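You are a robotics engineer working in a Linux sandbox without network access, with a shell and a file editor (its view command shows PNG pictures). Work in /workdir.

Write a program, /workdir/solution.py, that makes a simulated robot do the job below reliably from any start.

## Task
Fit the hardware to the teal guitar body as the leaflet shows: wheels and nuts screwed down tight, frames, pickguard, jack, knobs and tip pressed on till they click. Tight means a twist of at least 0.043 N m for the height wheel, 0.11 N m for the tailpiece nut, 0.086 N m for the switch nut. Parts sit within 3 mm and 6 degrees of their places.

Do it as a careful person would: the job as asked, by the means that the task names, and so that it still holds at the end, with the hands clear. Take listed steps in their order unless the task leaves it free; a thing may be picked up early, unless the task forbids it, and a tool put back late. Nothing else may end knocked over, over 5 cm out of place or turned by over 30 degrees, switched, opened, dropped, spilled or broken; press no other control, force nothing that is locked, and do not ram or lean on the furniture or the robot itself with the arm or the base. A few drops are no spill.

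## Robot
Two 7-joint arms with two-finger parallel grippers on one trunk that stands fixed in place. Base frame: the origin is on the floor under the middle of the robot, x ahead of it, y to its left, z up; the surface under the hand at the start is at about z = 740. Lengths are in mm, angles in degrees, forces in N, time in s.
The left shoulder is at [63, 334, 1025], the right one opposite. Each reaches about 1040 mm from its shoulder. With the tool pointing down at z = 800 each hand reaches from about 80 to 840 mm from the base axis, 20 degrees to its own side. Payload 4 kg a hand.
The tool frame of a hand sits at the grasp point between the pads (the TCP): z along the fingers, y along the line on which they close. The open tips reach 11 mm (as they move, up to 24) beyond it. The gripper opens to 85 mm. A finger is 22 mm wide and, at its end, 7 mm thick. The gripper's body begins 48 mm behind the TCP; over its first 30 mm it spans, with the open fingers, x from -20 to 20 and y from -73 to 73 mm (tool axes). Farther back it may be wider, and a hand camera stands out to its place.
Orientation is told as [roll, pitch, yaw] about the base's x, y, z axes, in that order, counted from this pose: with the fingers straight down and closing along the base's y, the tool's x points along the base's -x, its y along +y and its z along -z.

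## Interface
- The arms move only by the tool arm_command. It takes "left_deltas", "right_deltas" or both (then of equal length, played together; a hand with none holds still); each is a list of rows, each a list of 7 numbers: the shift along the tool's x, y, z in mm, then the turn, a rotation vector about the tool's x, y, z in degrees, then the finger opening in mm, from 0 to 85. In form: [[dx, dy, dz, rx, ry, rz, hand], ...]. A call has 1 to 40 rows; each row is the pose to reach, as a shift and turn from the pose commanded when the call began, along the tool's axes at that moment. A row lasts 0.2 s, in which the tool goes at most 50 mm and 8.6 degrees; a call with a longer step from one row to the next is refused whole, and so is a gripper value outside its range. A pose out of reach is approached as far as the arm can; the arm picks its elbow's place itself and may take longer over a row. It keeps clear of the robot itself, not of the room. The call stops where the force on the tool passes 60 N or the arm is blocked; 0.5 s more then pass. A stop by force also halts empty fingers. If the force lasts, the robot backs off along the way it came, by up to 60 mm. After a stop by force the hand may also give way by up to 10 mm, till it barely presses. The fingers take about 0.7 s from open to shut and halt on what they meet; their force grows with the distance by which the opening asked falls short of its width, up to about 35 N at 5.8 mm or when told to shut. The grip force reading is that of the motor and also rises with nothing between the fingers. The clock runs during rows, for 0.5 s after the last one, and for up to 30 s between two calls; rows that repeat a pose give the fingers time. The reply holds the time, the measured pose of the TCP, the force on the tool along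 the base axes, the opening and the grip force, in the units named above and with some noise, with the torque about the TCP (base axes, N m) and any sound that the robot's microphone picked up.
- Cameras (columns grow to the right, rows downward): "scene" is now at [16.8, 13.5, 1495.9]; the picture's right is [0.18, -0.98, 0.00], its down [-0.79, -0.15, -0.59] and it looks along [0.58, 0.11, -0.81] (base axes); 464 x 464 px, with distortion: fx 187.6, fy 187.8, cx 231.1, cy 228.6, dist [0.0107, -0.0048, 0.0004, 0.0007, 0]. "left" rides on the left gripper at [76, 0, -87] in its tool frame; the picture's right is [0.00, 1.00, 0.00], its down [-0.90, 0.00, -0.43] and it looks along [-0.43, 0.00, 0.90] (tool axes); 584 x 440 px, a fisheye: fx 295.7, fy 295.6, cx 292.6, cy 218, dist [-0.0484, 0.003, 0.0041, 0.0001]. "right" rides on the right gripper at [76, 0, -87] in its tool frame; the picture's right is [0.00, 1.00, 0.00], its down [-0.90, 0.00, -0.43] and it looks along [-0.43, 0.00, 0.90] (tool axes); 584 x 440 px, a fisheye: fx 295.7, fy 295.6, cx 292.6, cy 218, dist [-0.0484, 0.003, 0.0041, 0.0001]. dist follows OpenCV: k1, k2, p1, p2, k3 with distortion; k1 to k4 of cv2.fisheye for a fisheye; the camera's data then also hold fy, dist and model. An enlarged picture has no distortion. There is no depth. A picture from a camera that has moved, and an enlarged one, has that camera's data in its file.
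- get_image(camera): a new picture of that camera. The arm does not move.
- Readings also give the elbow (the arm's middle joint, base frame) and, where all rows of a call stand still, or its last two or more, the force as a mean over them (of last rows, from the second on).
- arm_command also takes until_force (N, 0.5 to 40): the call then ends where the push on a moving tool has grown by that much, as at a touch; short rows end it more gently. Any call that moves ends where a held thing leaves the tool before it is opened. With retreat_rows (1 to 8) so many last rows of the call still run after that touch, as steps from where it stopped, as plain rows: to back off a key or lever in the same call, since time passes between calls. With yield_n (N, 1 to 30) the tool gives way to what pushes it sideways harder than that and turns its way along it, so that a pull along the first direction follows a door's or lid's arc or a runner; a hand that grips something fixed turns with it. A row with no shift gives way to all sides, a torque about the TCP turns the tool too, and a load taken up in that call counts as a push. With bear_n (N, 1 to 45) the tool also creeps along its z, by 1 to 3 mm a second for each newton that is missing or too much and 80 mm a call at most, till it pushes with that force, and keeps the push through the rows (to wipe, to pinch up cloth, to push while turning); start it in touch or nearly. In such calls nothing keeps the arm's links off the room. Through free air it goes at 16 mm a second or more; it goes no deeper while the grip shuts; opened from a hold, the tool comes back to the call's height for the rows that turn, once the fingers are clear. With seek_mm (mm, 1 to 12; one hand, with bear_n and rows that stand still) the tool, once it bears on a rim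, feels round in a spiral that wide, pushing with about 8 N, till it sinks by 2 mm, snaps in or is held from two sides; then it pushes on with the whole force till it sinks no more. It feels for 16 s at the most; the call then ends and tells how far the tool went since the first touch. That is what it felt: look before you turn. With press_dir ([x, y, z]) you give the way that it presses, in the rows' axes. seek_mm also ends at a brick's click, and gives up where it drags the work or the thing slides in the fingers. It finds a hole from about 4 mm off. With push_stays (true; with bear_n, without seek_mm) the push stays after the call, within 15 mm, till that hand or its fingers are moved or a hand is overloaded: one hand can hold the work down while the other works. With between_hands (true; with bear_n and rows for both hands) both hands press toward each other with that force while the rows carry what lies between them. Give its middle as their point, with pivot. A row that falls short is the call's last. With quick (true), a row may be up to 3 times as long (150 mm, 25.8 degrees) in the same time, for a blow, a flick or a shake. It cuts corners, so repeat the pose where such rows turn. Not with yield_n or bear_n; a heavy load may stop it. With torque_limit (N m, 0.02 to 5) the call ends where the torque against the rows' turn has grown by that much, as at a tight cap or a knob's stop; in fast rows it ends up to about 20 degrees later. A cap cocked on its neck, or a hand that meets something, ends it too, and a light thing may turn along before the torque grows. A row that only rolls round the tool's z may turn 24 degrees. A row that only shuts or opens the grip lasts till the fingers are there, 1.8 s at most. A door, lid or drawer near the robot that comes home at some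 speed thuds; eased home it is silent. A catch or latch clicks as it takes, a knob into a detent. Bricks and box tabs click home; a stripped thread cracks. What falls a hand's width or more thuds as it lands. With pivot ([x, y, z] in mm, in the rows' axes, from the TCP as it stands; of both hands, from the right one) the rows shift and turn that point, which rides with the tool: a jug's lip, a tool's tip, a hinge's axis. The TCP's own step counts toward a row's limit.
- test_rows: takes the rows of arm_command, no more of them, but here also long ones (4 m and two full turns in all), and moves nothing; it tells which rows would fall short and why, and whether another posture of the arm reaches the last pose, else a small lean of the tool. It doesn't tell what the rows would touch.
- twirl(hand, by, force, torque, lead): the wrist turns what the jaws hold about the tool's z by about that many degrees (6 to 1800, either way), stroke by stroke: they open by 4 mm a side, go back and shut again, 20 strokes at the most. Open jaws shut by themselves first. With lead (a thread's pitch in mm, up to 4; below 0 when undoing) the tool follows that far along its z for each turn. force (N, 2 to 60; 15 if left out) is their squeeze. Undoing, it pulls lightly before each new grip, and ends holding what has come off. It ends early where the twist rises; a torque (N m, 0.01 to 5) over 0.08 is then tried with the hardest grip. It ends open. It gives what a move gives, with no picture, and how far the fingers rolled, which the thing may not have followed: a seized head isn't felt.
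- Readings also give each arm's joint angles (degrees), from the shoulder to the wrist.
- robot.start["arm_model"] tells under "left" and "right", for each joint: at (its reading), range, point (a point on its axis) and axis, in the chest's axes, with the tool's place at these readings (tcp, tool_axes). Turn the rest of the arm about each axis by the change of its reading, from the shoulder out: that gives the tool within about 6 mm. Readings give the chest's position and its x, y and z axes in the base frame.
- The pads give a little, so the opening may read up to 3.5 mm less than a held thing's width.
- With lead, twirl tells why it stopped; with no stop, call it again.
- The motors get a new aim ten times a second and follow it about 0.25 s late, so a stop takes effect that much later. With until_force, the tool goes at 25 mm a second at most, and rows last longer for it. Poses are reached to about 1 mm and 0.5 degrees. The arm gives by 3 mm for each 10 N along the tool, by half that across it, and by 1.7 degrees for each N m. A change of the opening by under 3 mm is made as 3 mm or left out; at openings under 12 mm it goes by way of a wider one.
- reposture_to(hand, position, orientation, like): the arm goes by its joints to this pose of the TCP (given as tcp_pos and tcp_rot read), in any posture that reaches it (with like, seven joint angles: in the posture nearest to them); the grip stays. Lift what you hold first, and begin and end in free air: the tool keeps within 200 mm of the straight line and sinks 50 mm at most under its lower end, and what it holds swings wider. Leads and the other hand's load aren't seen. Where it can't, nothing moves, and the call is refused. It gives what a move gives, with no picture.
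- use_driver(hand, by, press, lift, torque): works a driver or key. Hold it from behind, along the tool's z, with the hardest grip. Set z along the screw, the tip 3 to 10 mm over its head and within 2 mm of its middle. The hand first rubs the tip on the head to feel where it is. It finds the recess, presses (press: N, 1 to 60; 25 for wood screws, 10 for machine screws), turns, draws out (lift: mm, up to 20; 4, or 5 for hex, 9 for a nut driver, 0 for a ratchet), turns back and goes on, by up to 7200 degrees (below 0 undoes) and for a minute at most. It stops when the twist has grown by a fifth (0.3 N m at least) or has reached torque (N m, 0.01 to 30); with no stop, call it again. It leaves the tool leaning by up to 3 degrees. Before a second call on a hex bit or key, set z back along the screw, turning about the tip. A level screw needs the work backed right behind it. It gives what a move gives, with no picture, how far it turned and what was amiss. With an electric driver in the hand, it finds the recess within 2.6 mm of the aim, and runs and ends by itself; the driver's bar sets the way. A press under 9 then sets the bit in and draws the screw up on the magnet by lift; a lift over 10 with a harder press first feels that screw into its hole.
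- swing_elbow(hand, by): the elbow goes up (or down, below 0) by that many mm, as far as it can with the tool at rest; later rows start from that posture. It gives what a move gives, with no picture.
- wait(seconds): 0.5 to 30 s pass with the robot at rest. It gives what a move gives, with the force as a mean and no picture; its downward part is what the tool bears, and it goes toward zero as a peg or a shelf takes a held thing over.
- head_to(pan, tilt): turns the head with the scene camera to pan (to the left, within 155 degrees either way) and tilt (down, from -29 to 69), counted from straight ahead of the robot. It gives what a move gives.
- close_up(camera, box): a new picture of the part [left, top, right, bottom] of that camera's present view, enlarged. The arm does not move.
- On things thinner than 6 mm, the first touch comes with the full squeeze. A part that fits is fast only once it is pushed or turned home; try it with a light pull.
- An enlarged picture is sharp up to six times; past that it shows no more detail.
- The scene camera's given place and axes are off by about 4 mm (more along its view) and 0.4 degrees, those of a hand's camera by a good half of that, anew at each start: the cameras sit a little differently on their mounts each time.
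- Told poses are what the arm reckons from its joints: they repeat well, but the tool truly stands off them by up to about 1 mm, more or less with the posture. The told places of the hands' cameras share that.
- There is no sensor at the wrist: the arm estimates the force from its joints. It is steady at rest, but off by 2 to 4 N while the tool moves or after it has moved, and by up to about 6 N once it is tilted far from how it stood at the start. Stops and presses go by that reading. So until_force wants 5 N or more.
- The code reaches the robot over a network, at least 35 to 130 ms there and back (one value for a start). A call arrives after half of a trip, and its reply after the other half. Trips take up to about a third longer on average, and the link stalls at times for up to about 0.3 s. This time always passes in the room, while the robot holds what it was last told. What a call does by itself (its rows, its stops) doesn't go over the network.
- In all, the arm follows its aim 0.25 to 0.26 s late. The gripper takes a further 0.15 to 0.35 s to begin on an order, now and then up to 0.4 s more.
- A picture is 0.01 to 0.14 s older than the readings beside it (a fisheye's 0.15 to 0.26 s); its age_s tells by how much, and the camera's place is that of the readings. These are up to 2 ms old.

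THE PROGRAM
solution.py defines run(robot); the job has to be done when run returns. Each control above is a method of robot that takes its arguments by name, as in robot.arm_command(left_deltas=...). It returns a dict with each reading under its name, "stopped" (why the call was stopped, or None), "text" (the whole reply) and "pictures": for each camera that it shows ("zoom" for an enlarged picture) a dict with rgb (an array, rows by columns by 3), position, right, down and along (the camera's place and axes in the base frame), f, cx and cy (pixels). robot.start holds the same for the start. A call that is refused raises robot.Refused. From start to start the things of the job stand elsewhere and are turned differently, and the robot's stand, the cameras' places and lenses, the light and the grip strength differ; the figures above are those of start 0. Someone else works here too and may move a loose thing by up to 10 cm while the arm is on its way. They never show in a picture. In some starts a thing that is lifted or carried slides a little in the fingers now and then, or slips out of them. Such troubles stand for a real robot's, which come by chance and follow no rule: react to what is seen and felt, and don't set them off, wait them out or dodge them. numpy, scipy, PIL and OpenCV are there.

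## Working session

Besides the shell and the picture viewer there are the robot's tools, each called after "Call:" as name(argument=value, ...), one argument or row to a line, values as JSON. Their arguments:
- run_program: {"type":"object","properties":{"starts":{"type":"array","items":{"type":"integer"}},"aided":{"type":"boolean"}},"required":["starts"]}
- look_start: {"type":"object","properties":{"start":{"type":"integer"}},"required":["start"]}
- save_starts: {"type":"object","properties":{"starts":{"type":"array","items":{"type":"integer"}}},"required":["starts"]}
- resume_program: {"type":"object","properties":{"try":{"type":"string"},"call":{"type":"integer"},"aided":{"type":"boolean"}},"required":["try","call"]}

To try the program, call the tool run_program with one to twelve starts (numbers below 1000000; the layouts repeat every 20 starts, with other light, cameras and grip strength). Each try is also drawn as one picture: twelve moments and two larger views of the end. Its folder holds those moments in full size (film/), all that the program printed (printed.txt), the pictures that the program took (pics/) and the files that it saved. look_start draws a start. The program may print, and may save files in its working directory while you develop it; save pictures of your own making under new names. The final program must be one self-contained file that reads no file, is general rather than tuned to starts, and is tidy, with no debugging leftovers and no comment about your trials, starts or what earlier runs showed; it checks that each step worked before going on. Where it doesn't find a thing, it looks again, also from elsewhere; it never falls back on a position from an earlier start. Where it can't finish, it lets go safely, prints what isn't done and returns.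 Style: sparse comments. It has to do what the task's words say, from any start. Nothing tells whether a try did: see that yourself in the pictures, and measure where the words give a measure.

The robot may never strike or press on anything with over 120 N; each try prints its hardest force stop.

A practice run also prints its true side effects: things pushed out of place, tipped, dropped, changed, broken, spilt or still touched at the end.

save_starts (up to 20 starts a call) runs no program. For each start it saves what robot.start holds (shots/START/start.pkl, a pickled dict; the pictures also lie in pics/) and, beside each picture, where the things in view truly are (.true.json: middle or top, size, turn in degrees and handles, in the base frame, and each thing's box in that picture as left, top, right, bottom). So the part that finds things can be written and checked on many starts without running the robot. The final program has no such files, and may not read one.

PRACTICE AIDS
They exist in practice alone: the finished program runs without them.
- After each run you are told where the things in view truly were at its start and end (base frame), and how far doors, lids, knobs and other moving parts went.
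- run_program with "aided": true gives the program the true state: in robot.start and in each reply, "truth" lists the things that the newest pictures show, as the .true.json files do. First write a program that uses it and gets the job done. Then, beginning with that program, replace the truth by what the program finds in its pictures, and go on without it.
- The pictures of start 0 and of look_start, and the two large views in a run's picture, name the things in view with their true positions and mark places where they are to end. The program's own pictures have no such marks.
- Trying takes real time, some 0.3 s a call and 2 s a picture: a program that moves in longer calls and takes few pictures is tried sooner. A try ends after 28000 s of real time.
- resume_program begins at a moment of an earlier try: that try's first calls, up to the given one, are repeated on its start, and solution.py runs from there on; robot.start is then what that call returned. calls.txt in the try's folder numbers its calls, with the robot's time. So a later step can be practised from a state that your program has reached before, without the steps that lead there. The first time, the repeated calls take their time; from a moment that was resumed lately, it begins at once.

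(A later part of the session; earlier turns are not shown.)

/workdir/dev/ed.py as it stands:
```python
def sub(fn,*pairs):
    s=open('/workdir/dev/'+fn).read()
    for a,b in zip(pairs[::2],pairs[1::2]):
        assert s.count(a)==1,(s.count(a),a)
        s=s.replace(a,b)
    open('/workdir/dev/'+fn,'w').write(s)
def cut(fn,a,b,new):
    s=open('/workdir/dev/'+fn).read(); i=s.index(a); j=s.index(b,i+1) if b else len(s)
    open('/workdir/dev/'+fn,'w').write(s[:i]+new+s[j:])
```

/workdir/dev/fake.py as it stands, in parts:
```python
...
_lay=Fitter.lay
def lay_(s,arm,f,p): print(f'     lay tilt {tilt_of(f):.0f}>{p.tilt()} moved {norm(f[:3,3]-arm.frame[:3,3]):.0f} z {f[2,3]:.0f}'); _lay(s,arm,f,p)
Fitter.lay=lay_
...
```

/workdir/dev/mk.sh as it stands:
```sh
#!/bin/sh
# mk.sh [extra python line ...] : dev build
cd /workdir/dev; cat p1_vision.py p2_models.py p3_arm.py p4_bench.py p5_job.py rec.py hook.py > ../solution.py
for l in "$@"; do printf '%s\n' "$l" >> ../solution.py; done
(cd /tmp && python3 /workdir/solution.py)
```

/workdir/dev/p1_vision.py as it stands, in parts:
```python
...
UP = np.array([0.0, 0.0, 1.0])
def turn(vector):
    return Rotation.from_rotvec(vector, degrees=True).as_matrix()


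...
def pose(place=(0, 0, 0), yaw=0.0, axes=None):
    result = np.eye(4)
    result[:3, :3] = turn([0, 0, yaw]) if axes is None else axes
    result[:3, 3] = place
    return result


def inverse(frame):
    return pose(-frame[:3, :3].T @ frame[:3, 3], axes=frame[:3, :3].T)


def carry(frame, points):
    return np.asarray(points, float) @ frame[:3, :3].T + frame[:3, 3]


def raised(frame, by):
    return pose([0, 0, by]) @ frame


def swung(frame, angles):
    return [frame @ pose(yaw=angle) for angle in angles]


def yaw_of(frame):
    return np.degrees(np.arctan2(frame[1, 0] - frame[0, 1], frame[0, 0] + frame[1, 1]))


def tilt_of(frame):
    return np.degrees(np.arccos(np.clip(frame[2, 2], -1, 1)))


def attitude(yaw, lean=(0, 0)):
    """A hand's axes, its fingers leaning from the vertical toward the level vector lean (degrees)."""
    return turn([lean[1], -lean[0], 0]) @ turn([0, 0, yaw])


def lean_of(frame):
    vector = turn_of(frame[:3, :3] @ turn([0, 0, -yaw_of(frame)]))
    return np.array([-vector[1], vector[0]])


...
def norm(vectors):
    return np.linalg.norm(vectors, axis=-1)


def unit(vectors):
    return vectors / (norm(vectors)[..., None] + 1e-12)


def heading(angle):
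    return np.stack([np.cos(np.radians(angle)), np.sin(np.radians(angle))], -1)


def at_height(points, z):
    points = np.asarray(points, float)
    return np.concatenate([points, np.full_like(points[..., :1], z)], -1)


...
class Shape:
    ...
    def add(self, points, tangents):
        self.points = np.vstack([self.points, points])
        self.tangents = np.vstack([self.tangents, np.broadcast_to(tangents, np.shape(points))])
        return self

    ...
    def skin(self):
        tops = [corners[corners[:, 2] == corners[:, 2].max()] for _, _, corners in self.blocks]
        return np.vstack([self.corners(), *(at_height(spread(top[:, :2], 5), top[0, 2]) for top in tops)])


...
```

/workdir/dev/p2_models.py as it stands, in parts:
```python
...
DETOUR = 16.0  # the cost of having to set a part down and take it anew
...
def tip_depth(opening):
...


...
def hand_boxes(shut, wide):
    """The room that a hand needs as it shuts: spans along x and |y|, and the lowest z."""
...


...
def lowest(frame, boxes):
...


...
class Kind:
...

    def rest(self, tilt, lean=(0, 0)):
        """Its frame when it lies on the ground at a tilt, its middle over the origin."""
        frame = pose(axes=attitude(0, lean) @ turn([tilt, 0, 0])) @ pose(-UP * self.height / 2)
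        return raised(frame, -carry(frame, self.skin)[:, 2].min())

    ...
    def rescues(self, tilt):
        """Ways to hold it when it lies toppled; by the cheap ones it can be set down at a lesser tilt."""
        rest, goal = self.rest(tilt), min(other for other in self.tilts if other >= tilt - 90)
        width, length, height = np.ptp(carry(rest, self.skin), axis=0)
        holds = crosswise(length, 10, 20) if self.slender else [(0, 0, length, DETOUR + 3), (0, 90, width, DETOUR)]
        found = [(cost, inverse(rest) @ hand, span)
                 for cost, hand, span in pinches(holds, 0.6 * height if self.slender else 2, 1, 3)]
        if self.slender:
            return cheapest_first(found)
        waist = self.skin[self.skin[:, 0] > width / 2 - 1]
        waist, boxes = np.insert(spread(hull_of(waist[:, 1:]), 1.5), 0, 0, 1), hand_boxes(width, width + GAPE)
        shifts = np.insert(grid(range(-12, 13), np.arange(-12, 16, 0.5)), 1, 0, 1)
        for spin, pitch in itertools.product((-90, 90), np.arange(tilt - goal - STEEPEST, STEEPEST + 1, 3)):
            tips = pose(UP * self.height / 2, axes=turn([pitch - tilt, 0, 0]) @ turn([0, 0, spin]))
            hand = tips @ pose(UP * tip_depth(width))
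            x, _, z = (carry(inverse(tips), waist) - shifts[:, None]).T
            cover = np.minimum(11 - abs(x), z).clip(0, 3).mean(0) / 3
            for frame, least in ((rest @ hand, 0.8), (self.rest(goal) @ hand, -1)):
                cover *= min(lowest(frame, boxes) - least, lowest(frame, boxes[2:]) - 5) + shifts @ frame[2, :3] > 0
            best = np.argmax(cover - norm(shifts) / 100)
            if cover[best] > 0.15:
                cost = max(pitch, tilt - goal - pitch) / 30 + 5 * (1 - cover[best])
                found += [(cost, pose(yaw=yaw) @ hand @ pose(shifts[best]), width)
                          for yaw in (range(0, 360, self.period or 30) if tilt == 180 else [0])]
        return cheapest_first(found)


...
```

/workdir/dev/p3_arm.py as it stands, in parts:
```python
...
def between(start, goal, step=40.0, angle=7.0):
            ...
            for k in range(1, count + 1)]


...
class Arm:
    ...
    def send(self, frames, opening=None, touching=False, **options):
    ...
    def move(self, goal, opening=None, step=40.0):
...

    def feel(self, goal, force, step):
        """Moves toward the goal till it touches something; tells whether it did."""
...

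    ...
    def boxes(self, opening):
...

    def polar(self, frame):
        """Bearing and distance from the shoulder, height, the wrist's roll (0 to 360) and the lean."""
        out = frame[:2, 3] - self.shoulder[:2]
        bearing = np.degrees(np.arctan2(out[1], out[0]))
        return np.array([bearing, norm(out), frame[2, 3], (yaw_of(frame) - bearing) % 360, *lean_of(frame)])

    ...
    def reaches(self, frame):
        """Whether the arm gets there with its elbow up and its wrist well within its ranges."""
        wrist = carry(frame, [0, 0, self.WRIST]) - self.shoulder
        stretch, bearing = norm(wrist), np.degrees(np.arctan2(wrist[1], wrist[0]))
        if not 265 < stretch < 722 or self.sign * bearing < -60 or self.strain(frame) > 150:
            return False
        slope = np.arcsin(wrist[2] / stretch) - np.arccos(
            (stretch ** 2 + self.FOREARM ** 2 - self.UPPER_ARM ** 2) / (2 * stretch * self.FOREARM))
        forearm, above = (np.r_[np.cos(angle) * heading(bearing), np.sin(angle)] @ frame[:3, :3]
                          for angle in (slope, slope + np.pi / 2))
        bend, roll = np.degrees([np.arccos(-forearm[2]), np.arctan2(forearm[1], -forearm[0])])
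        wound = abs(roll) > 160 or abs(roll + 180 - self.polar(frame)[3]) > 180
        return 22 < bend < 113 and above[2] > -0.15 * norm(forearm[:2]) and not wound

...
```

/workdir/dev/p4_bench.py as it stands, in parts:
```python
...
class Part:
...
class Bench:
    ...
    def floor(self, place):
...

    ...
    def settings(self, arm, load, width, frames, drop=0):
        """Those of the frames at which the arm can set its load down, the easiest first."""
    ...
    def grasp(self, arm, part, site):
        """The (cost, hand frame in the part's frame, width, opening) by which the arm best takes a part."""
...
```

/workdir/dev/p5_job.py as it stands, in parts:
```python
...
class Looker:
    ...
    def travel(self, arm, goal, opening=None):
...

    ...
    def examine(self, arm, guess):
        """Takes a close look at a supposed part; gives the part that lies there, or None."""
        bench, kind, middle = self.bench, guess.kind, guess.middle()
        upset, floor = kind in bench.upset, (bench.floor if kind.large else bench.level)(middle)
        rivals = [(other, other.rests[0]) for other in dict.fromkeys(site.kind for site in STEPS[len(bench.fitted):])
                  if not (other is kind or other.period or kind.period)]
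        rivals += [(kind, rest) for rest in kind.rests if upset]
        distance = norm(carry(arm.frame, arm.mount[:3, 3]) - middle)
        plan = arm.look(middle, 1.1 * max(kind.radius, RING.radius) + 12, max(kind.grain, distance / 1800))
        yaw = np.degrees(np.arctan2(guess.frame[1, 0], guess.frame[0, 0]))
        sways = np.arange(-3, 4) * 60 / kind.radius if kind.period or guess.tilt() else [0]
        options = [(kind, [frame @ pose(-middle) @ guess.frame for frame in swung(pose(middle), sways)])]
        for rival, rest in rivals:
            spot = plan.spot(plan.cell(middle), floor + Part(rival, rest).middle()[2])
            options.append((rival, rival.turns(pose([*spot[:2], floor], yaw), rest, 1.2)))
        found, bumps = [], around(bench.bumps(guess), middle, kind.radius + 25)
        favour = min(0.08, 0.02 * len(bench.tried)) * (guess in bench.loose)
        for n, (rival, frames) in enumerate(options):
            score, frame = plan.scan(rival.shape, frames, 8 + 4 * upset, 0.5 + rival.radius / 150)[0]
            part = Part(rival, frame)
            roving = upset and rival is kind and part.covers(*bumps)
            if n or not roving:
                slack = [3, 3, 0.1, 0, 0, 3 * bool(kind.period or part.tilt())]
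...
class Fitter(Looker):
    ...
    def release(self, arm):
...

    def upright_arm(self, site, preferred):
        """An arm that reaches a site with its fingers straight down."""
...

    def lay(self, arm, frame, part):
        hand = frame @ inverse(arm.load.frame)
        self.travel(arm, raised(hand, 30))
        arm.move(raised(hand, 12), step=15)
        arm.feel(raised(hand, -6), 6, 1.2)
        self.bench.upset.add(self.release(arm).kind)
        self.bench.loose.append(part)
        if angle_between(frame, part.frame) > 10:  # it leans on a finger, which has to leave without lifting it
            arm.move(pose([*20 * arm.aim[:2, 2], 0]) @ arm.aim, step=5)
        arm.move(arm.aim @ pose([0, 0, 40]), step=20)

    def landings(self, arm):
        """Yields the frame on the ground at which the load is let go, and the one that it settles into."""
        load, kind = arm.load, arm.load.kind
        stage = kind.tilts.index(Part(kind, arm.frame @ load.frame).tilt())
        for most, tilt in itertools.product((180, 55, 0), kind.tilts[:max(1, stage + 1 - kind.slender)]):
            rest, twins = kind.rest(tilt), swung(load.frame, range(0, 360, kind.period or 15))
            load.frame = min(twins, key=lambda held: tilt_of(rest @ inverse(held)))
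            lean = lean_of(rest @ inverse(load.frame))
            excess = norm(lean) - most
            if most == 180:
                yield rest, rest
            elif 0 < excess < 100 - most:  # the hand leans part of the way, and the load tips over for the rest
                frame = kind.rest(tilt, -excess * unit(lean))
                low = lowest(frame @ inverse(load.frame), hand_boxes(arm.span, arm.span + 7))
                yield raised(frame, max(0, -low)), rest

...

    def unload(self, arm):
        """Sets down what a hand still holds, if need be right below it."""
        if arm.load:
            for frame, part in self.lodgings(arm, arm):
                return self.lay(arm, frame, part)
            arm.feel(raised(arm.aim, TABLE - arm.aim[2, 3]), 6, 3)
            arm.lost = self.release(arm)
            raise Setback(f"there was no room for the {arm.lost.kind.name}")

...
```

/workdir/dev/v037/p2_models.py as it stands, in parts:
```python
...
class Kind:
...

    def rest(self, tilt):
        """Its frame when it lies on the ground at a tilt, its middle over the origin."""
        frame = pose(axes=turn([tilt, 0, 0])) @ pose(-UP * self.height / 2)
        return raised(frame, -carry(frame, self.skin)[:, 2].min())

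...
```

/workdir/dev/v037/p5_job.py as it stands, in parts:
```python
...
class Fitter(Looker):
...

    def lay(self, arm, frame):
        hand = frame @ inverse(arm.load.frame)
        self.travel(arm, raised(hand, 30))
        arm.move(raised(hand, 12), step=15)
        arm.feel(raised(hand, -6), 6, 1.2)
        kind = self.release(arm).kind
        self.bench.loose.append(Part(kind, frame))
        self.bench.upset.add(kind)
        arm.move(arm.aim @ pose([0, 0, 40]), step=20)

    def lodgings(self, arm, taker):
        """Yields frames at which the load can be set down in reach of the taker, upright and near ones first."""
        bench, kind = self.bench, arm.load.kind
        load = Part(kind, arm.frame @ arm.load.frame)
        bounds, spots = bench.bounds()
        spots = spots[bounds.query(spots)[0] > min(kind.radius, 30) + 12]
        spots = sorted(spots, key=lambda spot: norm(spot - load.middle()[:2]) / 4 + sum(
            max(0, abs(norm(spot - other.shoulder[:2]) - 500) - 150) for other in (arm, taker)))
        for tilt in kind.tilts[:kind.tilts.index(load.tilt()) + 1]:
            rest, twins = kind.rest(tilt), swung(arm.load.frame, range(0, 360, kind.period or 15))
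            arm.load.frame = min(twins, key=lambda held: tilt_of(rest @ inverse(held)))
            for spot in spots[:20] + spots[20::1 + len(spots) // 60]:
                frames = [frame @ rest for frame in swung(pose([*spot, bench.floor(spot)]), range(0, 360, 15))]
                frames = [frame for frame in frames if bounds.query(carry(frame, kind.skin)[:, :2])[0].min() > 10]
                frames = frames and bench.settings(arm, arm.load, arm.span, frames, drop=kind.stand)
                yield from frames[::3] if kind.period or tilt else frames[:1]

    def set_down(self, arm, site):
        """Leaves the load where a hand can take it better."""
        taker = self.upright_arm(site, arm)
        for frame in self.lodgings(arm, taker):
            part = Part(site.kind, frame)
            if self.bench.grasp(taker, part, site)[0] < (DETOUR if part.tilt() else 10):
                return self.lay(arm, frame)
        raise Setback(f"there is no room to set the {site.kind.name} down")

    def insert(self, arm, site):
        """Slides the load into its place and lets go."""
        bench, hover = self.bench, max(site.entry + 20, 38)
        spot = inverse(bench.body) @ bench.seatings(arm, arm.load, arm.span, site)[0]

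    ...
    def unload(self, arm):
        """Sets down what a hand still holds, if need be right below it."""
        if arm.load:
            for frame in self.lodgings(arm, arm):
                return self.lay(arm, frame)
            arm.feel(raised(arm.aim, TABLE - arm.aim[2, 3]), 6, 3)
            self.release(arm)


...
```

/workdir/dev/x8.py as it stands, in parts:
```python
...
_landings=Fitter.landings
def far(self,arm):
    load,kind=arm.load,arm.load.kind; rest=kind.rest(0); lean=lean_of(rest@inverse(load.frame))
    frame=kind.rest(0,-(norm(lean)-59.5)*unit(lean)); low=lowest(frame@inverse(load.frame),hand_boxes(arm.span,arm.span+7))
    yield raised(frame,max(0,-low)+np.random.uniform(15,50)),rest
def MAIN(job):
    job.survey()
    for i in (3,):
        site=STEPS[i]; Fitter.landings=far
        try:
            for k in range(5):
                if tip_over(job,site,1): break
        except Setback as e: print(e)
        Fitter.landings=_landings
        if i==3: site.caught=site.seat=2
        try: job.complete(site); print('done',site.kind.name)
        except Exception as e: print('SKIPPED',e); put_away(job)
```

Call:
run_program(
  starts=[141,149],
  aided=true,
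)

```text
start 141: the program ran to its end; ended at 370 s after 229 calls; force stops 0; side effects: none; picture: runs/040_start141/film.png
truly, at the start (base frame, mm): cream pickup middle [382.0, -163.0, 753.0], turned 17.0 degrees; black pickup middle [422.0, -289.0, 753.0], turned 85.0 degrees; guitar bridge middle [398.0, 530.0, 747.0], turned 119.0 degrees; tailpiece middle [569.0, 462.0, 748.0], turned -4.0 degrees; control plate middle [641.0, 501.0, 753.0], turned -105.0 degrees; switch ring middle [765.0, -245.0, 753.0], turned -127.0 degrees; pickup frame middle [858.0, -148.0, 744.0], turned -109.0 degrees; pickup frame middle [553.0, -182.0, 744.0], turned -117.0 degrees; height wheel middle [384.0, 383.0, 744.0], turned -93.0 degrees; tailpiece nut middle [450.0, 612.0, 747.0], turned 21.0 degrees; height wheel middle [526.0, 458.0, 744.0], turned 136.0 degrees; tailpiece nut middle [446.0, 417.0, 747.0], turned -5.0 degrees; gold dome knob middle [352.0, 143.0, 749.0], turned 48.0 degrees; gold dome knob middle [738.0, 539.0, 749.0], turned -1.0 degrees; gold dome knob middle [508.0, 373.0, 749.0], turned -39.0 degrees; gold dome knob middle [496.0, 530.0, 749.0], turned -70.0 degrees
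truly, at the end (base frame, mm): 
[('guitar bridge', 90)] ['bridge[483.  444.9 747.3]/90/-156']
SKIPPED the fingers did not close on the bridge

start 149: the program ran to its end; ended at 475 s after 277 calls; force stops 0; side effects: none; picture: runs/040_start149/film.png
truly, at the start (base frame, mm): cream pickup middle [415.0, -266.0, 753.0], turned -179.0 degrees; black pickup middle [344.0, -254.0, 753.0], turned -176.0 degrees; guitar bridge middle [480.0, 604.0, 747.0], turned -7.0 degrees; tailpiece middle [357.0, 528.0, 748.0], turned -85.0 degrees; control plate middle [621.0, 502.0, 753.0], turned -60.0 degrees; switch ring middle [712.0, -207.0, 753.0], turned -109.0 degrees; pickup frame middle [490.0, -162.0, 744.0], turned -87.0 degrees; pickup frame middle [521.0, -246.0, 744.0], turned -60.0 degrees; height wheel middle [535.0, 591.0, 744.0], turned 116.0 degrees; tailpiece nut middle [486.0, 531.0, 747.0], turned -169.0 degrees; height wheel middle [363.0, 476.0, 744.0], turned -100.0 degrees; tailpiece nut middle [354.0, 438.0, 747.0], turned 107.0 degrees; gold dome knob middle [710.0, 544.0, 749.0], turned -86.0 degrees; gold dome knob middle [528.0, 407.0, 749.0], turned 31.0 degrees; gold dome knob middle [445.0, 454.0, 749.0], turned -117.0 degrees; gold dome knob middle [401.0, 428.0, 749.0], turned -146.0 degrees
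truly, at the end (base frame, mm): cream pickup middle [415.0, -266.0, 753.0], turned -179.0 degrees; black pickup middle [344.0, -254.0, 753.0], turned -176.0 degrees; guitar bridge middle [474.0, 574.0, 747.0], turned 165.0 degrees; tailpiece middle [357.0, 528.0, 748.0], turned -85.0 degrees; control plate middle [621.0, 502.0, 753.0], turned -60.0 degrees; switch ring middle [712.0, -207.0, 753.0], turned -109.0 degrees; pickup frame middle [490.0, -162.0, 744.0], turned -87.0 degrees; pickup frame middle [521.0, -246.0, 744.0], turned -60.0 degrees; height wheel middle [535.0, 591.0, 744.0], turned 116.0 degrees; tailpiece nut middle [486.0, 531.0, 747.0], turned -169.0 degrees; height wheel middle [363.0, 476.0, 744.0], turned -100.0 degrees; tailpiece nut middle [354.0, 438.0, 747.0], turned 107.0 degrees; gold dome knob middle [710.0, 544.0, 749.0], turned -86.0 degrees; gold dome knob middle [528.0, 407.0, 749.0], turned 31.0 degrees; gold dome knob middle [445.0, 454.0, 749.0], turned -117.0 degrees; gold dome knob middle [401.0, 428.0, 749.0], turned -146.0 degrees
[('guitar bridge', 0)] ['bridge[400.7 609.4 740. ]']
[('guitar bridge', 90)] ['bridge[467.3 566.4 747.3]/90/66']
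SKIPPED the fingers did not close on the bridge
```

```bash
cd /workdir/dev; grep -B3 "did not close" ../runs/040_start149/log.txt | cut -c1-150 | head -12
```

```text
  #238 400.6 l  3r w30 > 443.4 587.4 799.7 | 0.1 -0.1 -119.0 F -0.7 -0.3 -0.1 Mz -0.06 w 29.7 0.1 q7 -59.4 ez 1321
  #239 402.6 l  7r w30 until_force=9 > 443.4 588.5 774.2 | 0.1 -0.1 -119.0 F 2.4 0.8 1.3 Mz 0.05 w 29.7 0.1 q7 -60.7 ez 1309
  #240 404.2 l  2r w0 > 444.2 588.5 777.7 | 0.2 0.1 -119.0 F -0.5 0.9 5.0 Mz -0.1 w 0.0 32.5 q7 -60.5 ez 1311
!! pick Setback('the fingers did not close on the bridge')
--
  #272 465.6 l  3r w30 > 459.2 577.6 799.3 | 0.1 0.1 -105.1 F 0.0 2.7 0.7 Mz -0.13 w 30.0 0.1 q7 -73.1 ez 1323
  #273 467.6 l  7r w30 until_force=9 > 459.5 577.9 773.7 | 0.1 0.2 -105.1 F 0.3 0.6 1.3 Mz 0.04 w 30.0 0.1 q7 -74.3 ez 1311
  #274 469.2 l  2r w0 > 460.9 578.3 779.9 | 0.4 0.3 -105.1 F -0.9 -0.2 10.5 Mz -0.01 w 0.0 34.3 q7 -74.0 ez 1314
!! pick Setback('the fingers did not close on the bridge')
```

```bash
cd /workdir/dev; sed -i 's/0.6 \* height if/0.35 * height if/' p2_models.py; ./mk.sh "$(cat x8.py)" "ATTEMPTS=6"
```

```text
(no output)
```

Call:
run_program(
  starts=[141,149],
  aided=true,
)

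```text
start 141: the program ran to its end; ended at 506 s after 301 calls; force stops 0; side effects: none; picture: runs/041_start141/film.png
truly, at the start (base frame, mm): cream pickup middle [382.0, -163.0, 753.0], turned 17.0 degrees; black pickup middle [422.0, -289.0, 753.0], turned 85.0 degrees; guitar bridge middle [398.0, 530.0, 747.0], turned 119.0 degrees; tailpiece middle [569.0, 462.0, 748.0], turned -4.0 degrees; control plate middle [641.0, 501.0, 753.0], turned -105.0 degrees; switch ring middle [765.0, -245.0, 753.0], turned -127.0 degrees; pickup frame middle [858.0, -148.0, 744.0], turned -109.0 degrees; pickup frame middle [553.0, -182.0, 744.0], turned -117.0 degrees; height wheel middle [384.0, 383.0, 744.0], turned -93.0 degrees; tailpiece nut middle [450.0, 612.0, 747.0], turned 21.0 degrees; height wheel middle [526.0, 458.0, 744.0], turned 136.0 degrees; tailpiece nut middle [446.0, 417.0, 747.0], turned -5.0 degrees; gold dome knob middle [352.0, 143.0, 749.0], turned 48.0 degrees; gold dome knob middle [738.0, 539.0, 749.0], turned -1.0 degrees; gold dome knob middle [508.0, 373.0, 749.0], turned -39.0 degrees; gold dome knob middle [496.0, 530.0, 749.0], turned -70.0 degrees
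truly, at the end (base frame, mm): cream pickup middle [382.0, -163.0, 753.0], turned 17.0 degrees; black pickup middle [422.0, -289.0, 753.0], turned 85.0 degrees; guitar bridge middle [428.0, 462.0, 747.0], turned -106.0 degrees; tailpiece middle [569.0, 462.0, 748.0], turned -4.0 degrees; control plate middle [641.0, 501.0, 753.0], turned -105.0 degrees; pickup frame middle [858.0, -148.0, 744.0], turned -109.0 degrees; pickup frame middle [553.0, -182.0, 744.0], turned -117.0 degrees; height wheel middle [384.0, 383.0, 744.0], turned -93.0 degrees; tailpiece nut middle [450.0, 612.0, 747.0], turned 21.0 degrees; height wheel middle [526.0, 458.0, 744.0], turned 136.0 degrees; tailpiece nut middle [454.0, 413.0, 747.0], turned -3.0 degrees; gold dome knob middle [352.0, 143.0, 749.0], turned 48.0 degrees; gold dome knob middle [738.0, 539.0, 749.0], turned -1.0 degrees; gold dome knob middle [508.0, 373.0, 749.0], turned -39.0 degrees; gold dome knob middle [496.0, 530.0, 749.0], turned -70.0 degrees; output jack middle [591.0, -315.0, 751.0], turned -28.0 degrees
[('guitar bridge', 90)] ['bridge[442.9 425.2 747.3]/90/-108']
SKIPPED the bridge was not where it had been seen

start 149: the program ran to its end; ended at 492 s after 278 calls; force stops 0; side effects: none; picture: runs/041_start149/film.png
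truly, at the start (base frame, mm): cream pickup middle [415.0, -266.0, 753.0], turned -179.0 degrees; black pickup middle [344.0, -254.0, 753.0], turned -176.0 degrees; guitar bridge middle [480.0, 604.0, 747.0], turned -7.0 degrees; tailpiece middle [357.0, 528.0, 748.0], turned -85.0 degrees; control plate middle [621.0, 502.0, 753.0], turned -60.0 degrees; switch ring middle [712.0, -207.0, 753.0], turned -109.0 degrees; pickup frame middle [490.0, -162.0, 744.0], turned -87.0 degrees; pickup frame middle [521.0, -246.0, 744.0], turned -60.0 degrees; height wheel middle [535.0, 591.0, 744.0], turned 116.0 degrees; tailpiece nut middle [486.0, 531.0, 747.0], turned -169.0 degrees; height wheel middle [363.0, 476.0, 744.0], turned -100.0 degrees; tailpiece nut middle [354.0, 438.0, 747.0], turned 107.0 degrees; gold dome knob middle [710.0, 544.0, 749.0], turned -86.0 degrees; gold dome knob middle [528.0, 407.0, 749.0], turned 31.0 degrees; gold dome knob middle [445.0, 454.0, 749.0], turned -117.0 degrees; gold dome knob middle [401.0, 428.0, 749.0], turned -146.0 degrees
truly, at the end (base frame, mm): cream pickup middle [415.0, -266.0, 753.0], turned -179.0 degrees; black pickup middle [344.0, -254.0, 753.0], turned -176.0 degrees; guitar bridge middle [534.0, 488.0, 747.0], turned -61.0 degrees; tailpiece middle [357.0, 528.0, 748.0], turned -85.0 degrees; control plate middle [621.0, 502.0, 753.0], turned -60.0 degrees; switch ring middle [712.0, -207.0, 753.0], turned -109.0 degrees; pickup frame middle [490.0, -162.0, 744.0], turned -87.0 degrees; pickup frame middle [521.0, -246.0, 744.0], turned -60.0 degrees; height wheel middle [535.0, 591.0, 744.0], turned 116.0 degrees; tailpiece nut middle [488.0, 531.0, 747.0], turned -167.0 degrees; height wheel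 middle [363.0, 476.0, 744.0], turned -100.0 degrees; tailpiece nut middle [354.0, 438.0, 747.0], turned 107.0 degrees; gold dome knob middle [710.0, 544.0, 749.0], turned -86.0 degrees; gold dome knob middle [528.0, 407.0, 749.0], turned 31.0 degrees; gold dome knob middle [445.0, 454.0, 749.0], turned -117.0 degrees; gold dome knob middle [401.0, 428.0, 749.0], turned -146.0 degrees
[('guitar bridge', 90)] ['bridge[486.1 551.8 747.3]/90/-143']
SKIPPED the bridge was not where it had been seen
```

```bash
cd /workdir/dev; grep -A11 "> lay" ../runs/041_start149/log.txt | tail -25 | grep -v -E "wait|glance" | cut -c1-150; grep EXAM ../runs/041_start149/log.txt | tail -5
```

```text
> lay left [530.44 473.15 758.11] [34.9   4.59 14.53] bridge[531.5 469.3 740. ] [473s]
  #237 418.7 l  22r w0 > 527.2 487.2 806.8 | 55.0 -0.1 -165.1 F -1.4 -0.7 0.3 Mz 0.28 w 14.0 42.7 q7 65.3 ez 1213
  #238 419.9 l  3r w0 > 526.8 487.2 789.2 | 55.0 0.0 -165.1 F -2.9 -1.4 -1.9 Mz 0.36 w 14.0 42.7 q7 66.4 ez 1201
  #239 423.7 l  16r w0 until_force=6 > 527.2 486.9 771.0 | 55.0 -0.1 -165.1 F -1.6 -0.1 -0.7 Mz 0.11 w 14.0 42.9 q7 67.4 ez 1188
  #240 425.1 l  2r w20 > 527.2 486.9 770.9 | 55.0 -0.1 -165.1 F -1.7 -0.1 0.0 Mz 0.12 w 20.0 0.1 q7 67.4 ez 1188
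  FOOT [ 33.05 339.35 -34.85] [34.89  4.67 14.39]
  #241 426.7 l  5r w20 > 522.6 502.7 770.5 | 55.0 -0.1 -165.1 F -1.7 0.1 -2.3 Mz 0.08 w 20.0 0.1 q7 67.4 ez 1181
  #242 428.1 l  4r w20 > 514.2 535.0 794.0 | 55.0 -0.1 -165.1 F -1.5 -1.3 -4.3 Mz 0.17 w 20.0 0.0 q7 65.4 ez 1188
> pick left bridge[531.5 469.3 740. ] bridge@(0.0, 0.0) [487s]
  #243 430.9 l  11r w27 > 531.3 469.2 841.1 | 0.1 0.3 -165.0 F 2.0 1.6 -0.8 Mz 0.04 w 27.3 0.1 q7 35.8 ez 1316
--
> lay left [545.48 465.79 758.57] [  12.13  -45.26 -143.98] bridge[543.5 469.3 740. ] [538s]
  #267 473.0 l  11r w0 > 552.0 453.2 807.0 | -54.8 -0.2 -150.4 F 0.3 -1.2 0.4 Mz 0.13 w 14.0 42.8 q7 -10.4 ez 1055
  #268 474.2 l  3r w0 > 552.4 453.8 788.6 | -54.8 -0.2 -150.4 F 1.6 -1.0 3.5 Mz 0.1 w 14.0 42.8 q7 -11.6 ez 1045
  #269 477.8 l  15r w0 until_force=6 > 551.7 454.0 771.3 | -54.8 -0.2 -150.4 F 0.4 0.5 3.1 Mz 0.08 w 14.0 42.7 q7 -12.8 ez 1035
  #270 479.2 l  2r w20 > 552.4 453.5 771.7 | -54.8 -0.2 -149.9 F 1.7 -0.3 3.7 Mz 0.18 w 20.0 0.1 q7 -13.2 ez 1034
  FOOT [ 47.33 332.49 -33.71] [  12.32  -45.42 -143.66]
  #271 480.8 l  5r w20 > 560.7 439.1 771.0 | -54.8 -0.2 -149.9 F 1.2 1.0 2.0 Mz 0.23 w 20.0 0.0 q7 -13.9 ez 1028
  #272 482.0 l  3r w20 > 577.5 411.0 794.6 | -54.8 -0.2 -149.9 F 1.5 -0.1 0.1 Mz -0.08 w 20.0 0.1 q7 -15.9 ez 1039
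> pick left bridge[543.5 469.3 740. ] bridge@(0.0, 0.0) [551s]
  #273 484.9 l  11r w27 > 543.5 470.1 841.5 | -0.1 -0.2 -150.2 F -0.7 0.7 -1.8 Mz -0.03 w 27.3 0.1 q7 25.5 ez 1284
  EXAM bridge[531.7 467.4 747.3]/90/-121 -> bridge[531.9 468.8 747.3]/90/-120
  EXAM bridge[531.5 469.3 740. ] -> None
  EXAM bridge[539.3 438.  740. ] -> bridge[541.2 432.2 747.3]/90/-165
  EXAM bridge[541.2 432.2 747.3]/90/-165 -> bridge[540.7 433.  747.3]/90/-165
  EXAM bridge[543.5 469.3 740. ] -> bridge[540.1 475.6 747.3]/90/-152
```

```bash
cd /workdir/dev; sed -i 's/arm.feel(raised(hand, -6), 6, 1.2)/arm.feel(raised(hand, -16), 6, 1.2)/; s/product((180, 55, 0)/product((180, 52, 0)/' p5_job.py; ./mk.sh "$(cat x8.py)" "ATTEMPTS=6"
```

```text
(no output)
```

Call:
run_program(
  starts=[149],
  aided=true,
)

```text
start 149: the program ran to its end; ended at 526 s after 285 calls; force stops 0; side effects: none; picture: runs/042_start149/film.png
truly, at the start (base frame, mm): cream pickup middle [415.0, -266.0, 753.0], turned -179.0 degrees; black pickup middle [344.0, -254.0, 753.0], turned -176.0 degrees; guitar bridge middle [480.0, 604.0, 747.0], turned -7.0 degrees; tailpiece middle [357.0, 528.0, 748.0], turned -85.0 degrees; control plate middle [621.0, 502.0, 753.0], turned -60.0 degrees; switch ring middle [712.0, -207.0, 753.0], turned -109.0 degrees; pickup frame middle [490.0, -162.0, 744.0], turned -87.0 degrees; pickup frame middle [521.0, -246.0, 744.0], turned -60.0 degrees; height wheel middle [535.0, 591.0, 744.0], turned 116.0 degrees; tailpiece nut middle [486.0, 531.0, 747.0], turned -169.0 degrees; height wheel middle [363.0, 476.0, 744.0], turned -100.0 degrees; tailpiece nut middle [354.0, 438.0, 747.0], turned 107.0 degrees; gold dome knob middle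 [710.0, 544.0, 749.0], turned -86.0 degrees; gold dome knob middle [528.0, 407.0, 749.0], turned 31.0 degrees; gold dome knob middle [445.0, 454.0, 749.0], turned -117.0 degrees; gold dome knob middle [401.0, 428.0, 749.0], turned -146.0 degrees
truly, at the end (base frame, mm): cream pickup middle [415.0, -266.0, 753.0], turned -179.0 degrees; black pickup middle [344.0, -254.0, 753.0], turned -176.0 degrees; guitar bridge middle [466.0, 576.0, 747.0], turned 149.0 degrees; tailpiece middle [357.0, 528.0, 748.0], turned -85.0 degrees; control plate middle [621.0, 502.0, 753.0], turned -60.0 degrees; switch ring middle [712.0, -207.0, 753.0], turned -109.0 degrees; pickup frame middle [490.0, -162.0, 744.0], turned -87.0 degrees; pickup frame middle [521.0, -246.0, 744.0], turned -60.0 degrees; height wheel middle [535.0, 591.0, 744.0], turned 116.0 degrees; tailpiece nut middle [489.0, 529.0, 747.0], turned -169.0 degrees; height wheel middle [363.0, 476.0, 744.0], turned -100.0 degrees; tailpiece nut middle [354.0, 438.0, 747.0], turned 107.0 degrees; gold dome knob middle [710.0, 544.0, 749.0], turned -86.0 degrees; gold dome knob middle [528.0, 407.0, 749.0], turned 31.0 degrees; gold dome knob middle [445.0, 454.0, 749.0], turned -117.0 degrees; gold dome knob middle [401.0, 428.0, 749.0], turned -146.0 degrees
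[('guitar bridge', 146)] ['bridge[490.3 559.1 752.1]/146/-124']
SKIPPED the bridge was not where it had been seen
```

```bash
cd /workdir/dev; awk '/^> complete/{p=1} p' ../runs/042_start149/log.txt | grep -E "EXAM|> lay|until_force=6|2r w|!!" | cut -c1-130 | sed 's/Mz.* w / w/' | head -40
```

```text
  EXAM bridge[490.3 559.1 752.1]/146/-124 -> bridge[490.4 559.1 752.1]/146/-124
  #123 193.8 l  2r w0 > 487.6 561.4 769.6 | 0.0 0.0 -124.3 F 0.3 1.9 1.8  w18.1 43.1 q7 -40.7 ez 1322
> lay left [465.56 573.87 759.09] [ 54.51 -94.41 -88.04] bridge[465.6 573.9 747.3]/90/-120 [255s]
  #127 204.6 l  24r w0 until_force=6 > 475.4 568.8 767.1 | -52.0 -0.1 -119.9 F -0.2 -2.1 3.2  w18.1 42.9 q7 -58.2 ez 1161
  #128 205.8 l  2r w25 > 475.6 569.0 767.8 | -52.0 -0.1 -119.9 F -1.1 -0.2 4.0  w24.3 0.0 q7 -58.2 ez 1161
  EXAM bridge[465.6 573.9 747.3]/90/-120 -> bridge[455.6 584.2 747.3]/90/-120
!! pick Setback('the bridge was not where it had been seen')
  EXAM bridge[436.1 589.9 740. ] -> bridge[433.6 591.8 747.3]/90/60
  EXAM bridge[433.6 591.8 747.3]/90/60 -> bridge[432.9 590.4 747.3]/90/60
  #152 256.5 l  2r w0 > 439.3 587.3 768.8 | 0.2 0.1 -119.7 F 0.2 0.1 -1.2  w14.0 42.4 q7 -35.4 ez 1336
> lay left [455.76 579.52 754.19] [34.56 20.03 57.68] bridge[459.5 577.4 740. ] [336s]
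  #156 266.7 l  24r w0 until_force=6 > 445.6 586.4 765.7 | 52.0 0.3 -119.7 F 0.6 2.6 1.8  w14.0 43.2 q7 14.8 ez 1154 stop
  #157 268.1 l  2r w20 > 445.2 586.3 766.2 | 52.4 -0.1 -119.6 F 1.8 2.7 -0.3  w21.3 0.1 q7 14.8 ez 1152
  EXAM bridge[459.5 577.4 740. ] -> bridge[461.5 579.6 747.3]/90/60
!! pick Setback('the bridge was not where it had been seen')
  EXAM bridge[465.8 575.8 740. ] -> bridge[460.6 578.7 747.3]/90/60
  EXAM bridge[460.6 578.7 747.3]/90/60 -> bridge[461.1 578.8 747.3]/90/60
  #182 314.2 l  2r w0 > 466.5 575.1 768.5 | 0.0 0.1 -120.0 F -0.7 0.1 0.5  w14.0 42.8 q7 -38.4 ez 1329
> lay left [455.78 579.51 754.39] [34.38 19.93 57.7 ] bridge[459.5 577.4 740. ] [406s]
  #186 324.6 l  24r w0 until_force=6 > 444.5 585.7 765.5 | 52.0 0.0 -120.3 F -0.2 0.3 0.0  w14.0 42.7 q7 13.6 ez 1153 sto
  #187 326.1 l  2r w20 > 444.6 585.5 766.0 | 52.0 0.0 -119.8 F 0.9 0.4 1.0  w20.0 0.1 q7 13.5 ez 1153
  EXAM bridge[459.5 577.4 740. ] -> bridge[456.9 577.9 747.3]/90/60
!! pick Setback('the bridge was not where it had been seen')
  EXAM bridge[462.6 575.8 740. ] -> bridge[457.5 579.9 747.3]/90/60
  EXAM bridge[457.5 579.9 747.3]/90/60 -> bridge[456.9 577.7 747.3]/90/60
  #212 371.6 l  2r w0 > 462.7 574.3 770.0 | 0.0 0.0 -120.0 F 0.3 0.0 -2.0  w14.0 42.5 q7 -38.9 ez 1331
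> lay left [455.78 579.52 753.45] [34.41 19.87 57.7 ] bridge[459.5 577.4 740. ] [474s]
  #216 381.9 l  24r w0 until_force=6 > 444.2 586.1 765.6 | 52.1 0.4 -120.0 F -0.1 1.0 0.9  w14.0 42.1 q7 13.1 ez 1151 sto
  #217 383.1 l  2r w20 > 444.3 586.0 766.1 | 52.1 0.4 -120.0 F 1.3 0.5 2.1  w20.0 0.0 q7 13.1 ez 1151
  EXAM bridge[459.5 577.4 740. ] -> bridge[460.3 579.9 747.3]/90/61
!! pick Setback('the bridge was not where it had been seen')
  EXAM bridge[465.8 577.4 740. ] -> bridge[459.8 579.9 747.3]/90/61
  EXAM bridge[459.8 579.9 747.3]/90/61 -> bridge[459.8 579.1 747.3]/90/61
  #242 429.6 l  2r w0 > 466.3 575.9 768.3 | 0.0 -0.2 -119.2 F 1.6 1.2 -2.2  w14.0 43.1 q7 -40.0 ez 1327
> lay left [455.79 579.53 754.48] [34.48 19.75 57.7 ] bridge[459.5 577.4 740. ] [543s]
  #246 439.9 l  24r w0 until_force=6 > 445.5 586.3 765.6 | 51.8 0.0 -120.5 F 1.0 0.9 1.3  w14.0 43.0 q7 11.7 ez 1151 stopp
  #247 441.1 l  2r w20 > 445.2 586.6 766.2 | 52.0 0.1 -120.1 F 0.7 -0.2 3.3  w21.3 0.1 q7 11.7 ez 1151
  EXAM bridge[459.5 577.4 740. ] -> bridge[461.  576.  747.3]/90/60
!! pick Setback('the bridge was not where it had been seen')
  EXAM bridge[465.8 574.2 740. ] -> bridge[461.4 577.3 747.3]/90/61
```

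```bash
cd /workdir/dev; python3 - <<'EOF'
from ed import *
cut('p5_job.py','    def lay(self','    def unload(','''    def lay(self, arm, frame):
        hand = frame @ inverse(arm.load.frame)
        self.travel(arm, raised(hand, 30))
        arm.move(raised(hand, 12), step=15)
        arm.feel(raised(hand, -16), 6, 1.2)
        part = Part(self.release(arm).kind, frame)
        self.bench.loose.append(part)
        self.bench.upset.add(part.kind)
        arm.move(arm.aim @ pose([0, 0, 40]), step=20)
        if part.kind.slender and part.tilt():
            self.roll_over(arm, part)

    def roll_over(self, arm, part):
        """Tips a slender part onto its next face by stroking its upper edge with the shut fingertips."""
        kind, middle, ahead = part.kind, part.middle(), np.cross(UP, part.frame[:3, 0])
        ground = pose([*middle[:2], self.bench.floor(middle)], bearing_of(part.frame[:3, 0]))
        _, reach, height = max(carry(inverse(ground), part.skin()), key=lambda point: point[1] + 0.3 * point[2])
        stroke = [pose(carry(ground, [0, reach + 4.5 + y, z + tip_depth(0) - 1.5]), yaw_of(arm.aim))
                  for z, y in height * heading(np.arange(0, 61, 10))]
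        arm.move(raised(stroke[0], 20), 0)
        arm.send(between(arm.aim, stroke[0], 4) + stroke, until_force=12)
        part.frame = ground @ pose([0, reach + height / 2, 0]) @ kind.rest(90 * (part.tilt() > 90))
        arm.move(raised(arm.aim, 40), step=20)

    def landings(self, arm):
        """Yields the frames on the ground that the load may be left at: its rests, and last as it is held."""
        load, kind = arm.load, arm.load.kind
        for tilt in kind.tilts[:kind.tilts.index(Part(kind, arm.frame @ load.frame).tilt()) + 1]:
            rest, twins = kind.rest(tilt), swung(load.frame, range(0, 360, kind.period or 15))
            load.frame = min(twins, key=lambda held: tilt_of(rest @ inverse(held)))
            yield rest
        yield pose([*-load.middle()[:2], -lowest(pose(), arm.boxes(0))]) @ load.frame

    def lodgings(self, arm, taker):
        """Yields frames at which the load can be set down in reach of the taker, upright and near ones first."""
        bench, kind = self.bench, arm.load.kind
        bounds, spots = bench.bounds()
        spots = spots[bounds.query(spots)[0] > min(kind.radius, 30) + 12]
        spots = sorted(spots, key=lambda spot: norm(spot - arm.frame[:2, 3]) / 4 + sum(
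            max(0, abs(norm(spot - other.shoulder[:2]) - 500) - 150) for other in (arm, taker)))
        for rest in self.landings(arm):
            toppled = tilt_of(rest) > 1
            margin = 10 + kind.width * (kind.slender and toppled)
            for spot in spots[:20] + spots[20::1 + len(spots) // 60]:
                frames = [frame @ rest for frame in swung(pose([*spot, bench.floor(spot)]), range(0, 360, 15))]
                frames = [frame for frame in frames if bounds.query(carry(frame, kind.skin)[:, :2])[0].min() > margin]
                frames = frames and bench.settings(arm, arm.load, arm.span, frames, drop=kind.stand)
                yield from frames[::3] if kind.period or toppled else frames[:1]

    def set_down(self, arm, site):
        """Leaves the load where a hand can take it better."""
        taker = self.upright_arm(site, arm)
        for frame in self.lodgings(arm, taker):
            part = Part(site.kind, frame)
            if self.bench.grasp(taker, part, site)[0] < (DETOUR if part.tilt() else 10):
                return self.lay(arm, frame)
        self.unload(arm)

''')
sub('p5_job.py','''            for frame, part in self.lodgings(arm, arm):
                return self.lay(arm, frame, part)''','''            for frame in self.lodgings(arm, arm):
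                return self.lay(arm, frame)''','''        yaw = np.degrees(np.arctan2(guess.frame[1, 0], guess.frame[0, 0]))
''','','pose([*spot[:2], floor], yaw), rest','pose([*spot[:2], floor], bearing_of(guess.frame[:, 0])), rest')
sub('p2_models.py','axes=attitude(0, lean) @ turn([tilt','axes=turn([tilt','def rest(self, tilt, lean=(0, 0)):','def rest(self, tilt):')
sub('p1_vision.py','def at_height','''def bearing_of(vector):
    return np.degrees(np.arctan2(vector[1], vector[0]))


def at_height''')
sub('p3_arm.py','np.degrees(np.arctan2(out[1], out[0]))','bearing_of(out)','np.degrees(np.arctan2(wrist[1], wrist[0]))','bearing_of(wrist)')
s=open('x8.py').read()
i=s.index('def far'); j=s.index('def MAIN')
s=s[:i]+'''def far(self,arm):
    load,kind=arm.load,arm.load.kind; rest=kind.rest(0); lean=lean_of(rest@inverse(load.frame))
    frame=pose(axes=attitude(0,-(norm(lean)-59.5)*unit(lean)))@rest; low=lowest(frame@inverse(load.frame),hand_boxes(arm.span,arm.span+7))
    yield raised(frame,max(0,-low)+np.random.uniform(25,60))
'''+s[j:]
s=s.replace('for i in (3,):','for i in (3,0):')
open('x8.py','w').write(s)
sub('fake.py','def lay_(s,arm,f,p):','def lay_(s,arm,f):','_lay(s,arm,f,p)','_lay(s,arm,f)','>{p.tilt()}','')
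EOF
./mk.sh "$(cat x8.py)" "ATTEMPTS=5"
```

```text
(no output)
```

Call:
run_program(
  starts=[149,148],
  aided=true,
)

```text
start 149: the program ran to its end; ended at 1677 s after 703 calls; force stops 0; side effects: none; picture: runs/043_start149/film.png
truly, at the start (base frame, mm): cream pickup middle [415.0, -266.0, 753.0], turned -179.0 degrees; black pickup middle [344.0, -254.0, 753.0], turned -176.0 degrees; guitar bridge middle [480.0, 604.0, 747.0], turned -7.0 degrees; tailpiece middle [357.0, 528.0, 748.0], turned -85.0 degrees; control plate middle [621.0, 502.0, 753.0], turned -60.0 degrees; switch ring middle [712.0, -207.0, 753.0], turned -109.0 degrees; pickup frame middle [490.0, -162.0, 744.0], turned -87.0 degrees; pickup frame middle [521.0, -246.0, 744.0], turned -60.0 degrees; height wheel middle [535.0, 591.0, 744.0], turned 116.0 degrees; tailpiece nut middle [486.0, 531.0, 747.0], turned -169.0 degrees; height wheel middle [363.0, 476.0, 744.0], turned -100.0 degrees; tailpiece nut middle [354.0, 438.0, 747.0], turned 107.0 degrees; gold dome knob middle [710.0, 544.0, 749.0], turned -86.0 degrees; gold dome knob middle [528.0, 407.0, 749.0], turned 31.0 degrees; gold dome knob middle [445.0, 454.0, 749.0], turned -117.0 degrees; gold dome knob middle [401.0, 428.0, 749.0], turned -146.0 degrees
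truly, at the end (base frame, mm): cream pickup middle [415.0, -266.0, 753.0], turned -179.0 degrees; black pickup middle [344.0, -254.0, 753.0], turned -176.0 degrees; guitar bridge middle [509.0, 480.0, 747.0], turned 150.0 degrees; tailpiece middle [439.0, 569.0, 750.0], turned -45.0 degrees; control plate middle [621.0, 502.0, 753.0], turned -60.0 degrees; switch ring middle [712.0, -207.0, 753.0], turned -109.0 degrees; pickup frame middle [490.0, -162.0, 744.0], turned -87.0 degrees; pickup frame middle [521.0, -246.0, 744.0], turned -60.0 degrees; height wheel middle [535.0, 591.0, 744.0], turned 116.0 degrees; tailpiece nut middle [473.0, 534.0, 747.0], turned -173.0 degrees; height wheel middle [363.0, 476.0, 744.0], turned -100.0 degrees; tailpiece nut middle [354.0, 438.0, 747.0], turned 107.0 degrees; gold dome knob middle [710.0, 544.0, 749.0], turned -86.0 degrees; gold dome knob middle [528.0, 407.0, 749.0], turned 31.0 degrees; gold dome knob middle [445.0, 454.0, 749.0], turned -117.0 degrees; gold dome knob middle [401.0, 428.0, 749.0], turned -146.0 degrees
[('guitar bridge', 0)] ['bridge[517.3 494.6 740. ]']
[('guitar bridge', 0)] ['bridge[523.5 491.5 740. ]']
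[('guitar bridge', 146)] ['bridge[485.1 513.1 752.1]/146/52']
SKIPPED the bridge was not where it had been seen
[('tailpiece', 0)] ['tailpiece[439.4 567.  740. ]']
[('tailpiece', 0)] ['tailpiece[437.4 560.6 740. ]']
[('tailpiece', 90)] ['tailpiece[432.2 589.3 749.9]/90/-136']
SKIPPED the tailpiece was not where it had been seen

start 148: the program ran to its end; ended at 621 s after 386 calls; force stops 0; side effects: none; picture: runs/043_start148/film.png
truly, at the start (base frame, mm): cream pickup middle [465.0, -269.0, 753.0], turned -175.0 degrees; black pickup middle [399.0, -387.0, 753.0], turned -114.0 degrees; guitar bridge middle [686.0, 513.0, 747.0], turned -126.0 degrees; tailpiece middle [506.0, 328.0, 748.0], turned 0.0 degrees; control plate middle [778.0, 293.0, 753.0], turned -94.0 degrees; switch ring middle [742.0, -410.0, 753.0], turned -65.0 degrees; pickup frame middle [553.0, -289.0, 744.0], turned -92.0 degrees; pickup frame middle [516.0, -387.0, 744.0], turned -87.0 degrees; height wheel middle [580.0, 360.0, 744.0], turned -113.0 degrees; tailpiece nut middle [498.0, 500.0, 747.0], turned -36.0 degrees; height wheel middle [409.0, 576.0, 744.0], turned -171.0 degrees; tailpiece nut middle [429.0, 400.0, 747.0], turned -179.0 degrees; gold dome knob middle [480.0, 428.0, 749.0], turned -90.0 degrees; gold dome knob middle [445.0, 315.0, 749.0], turned 175.0 degrees; gold dome knob middle [597.0, 405.0, 749.0], turned -109.0 degrees; gold dome knob middle [374.0, 283.0, 749.0], turned -149.0 degrees
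truly, at the end (base frame, mm): cream pickup middle [465.0, -269.0, 753.0], turned -175.0 degrees; black pickup middle [399.0, -387.0, 753.0], turned -114.0 degrees; guitar bridge middle [547.0, 33.0, 796.0], turned -90.0 degrees; tailpiece middle [547.0, 114.0, 795.0], turned 90.0 degrees; control plate middle [778.0, 293.0, 753.0], turned -94.0 degrees; switch ring middle [742.0, -410.0, 753.0], turned -65.0 degrees; pickup frame middle [553.0, -289.0, 744.0], turned -92.0 degrees; pickup frame middle [516.0, -387.0, 744.0], turned -87.0 degrees; height wheel middle [580.0, 360.0, 744.0], turned -113.0 degrees; tailpiece nut middle [498.0, 500.0, 747.0], turned -36.0 degrees; height wheel middle [409.0, 576.0, 744.0], turned -171.0 degrees; tailpiece nut middle [429.0, 400.0, 747.0], turned -179.0 degrees; gold dome knob middle [480.0, 428.0, 749.0], turned -90.0 degrees; gold dome knob middle [438.0, 308.0, 749.0], turned 175.0 degrees; gold dome knob middle [597.0, 405.0, 749.0], turned -109.0 degrees; gold dome knob middle [374.0, 283.0, 749.0], turned -149.0 degrees
[('guitar bridge', 0)] ['bridge[656.2 486.1 740. ]']
[('guitar bridge', 90)] ['bridge[655.5 418.5 747.3]/90/-177']
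done bridge
[('tailpiece', 180)] ['tailpiece[480.9 299.1 752. ]']
SKIPPED the tailpiece did not slide into its place
```

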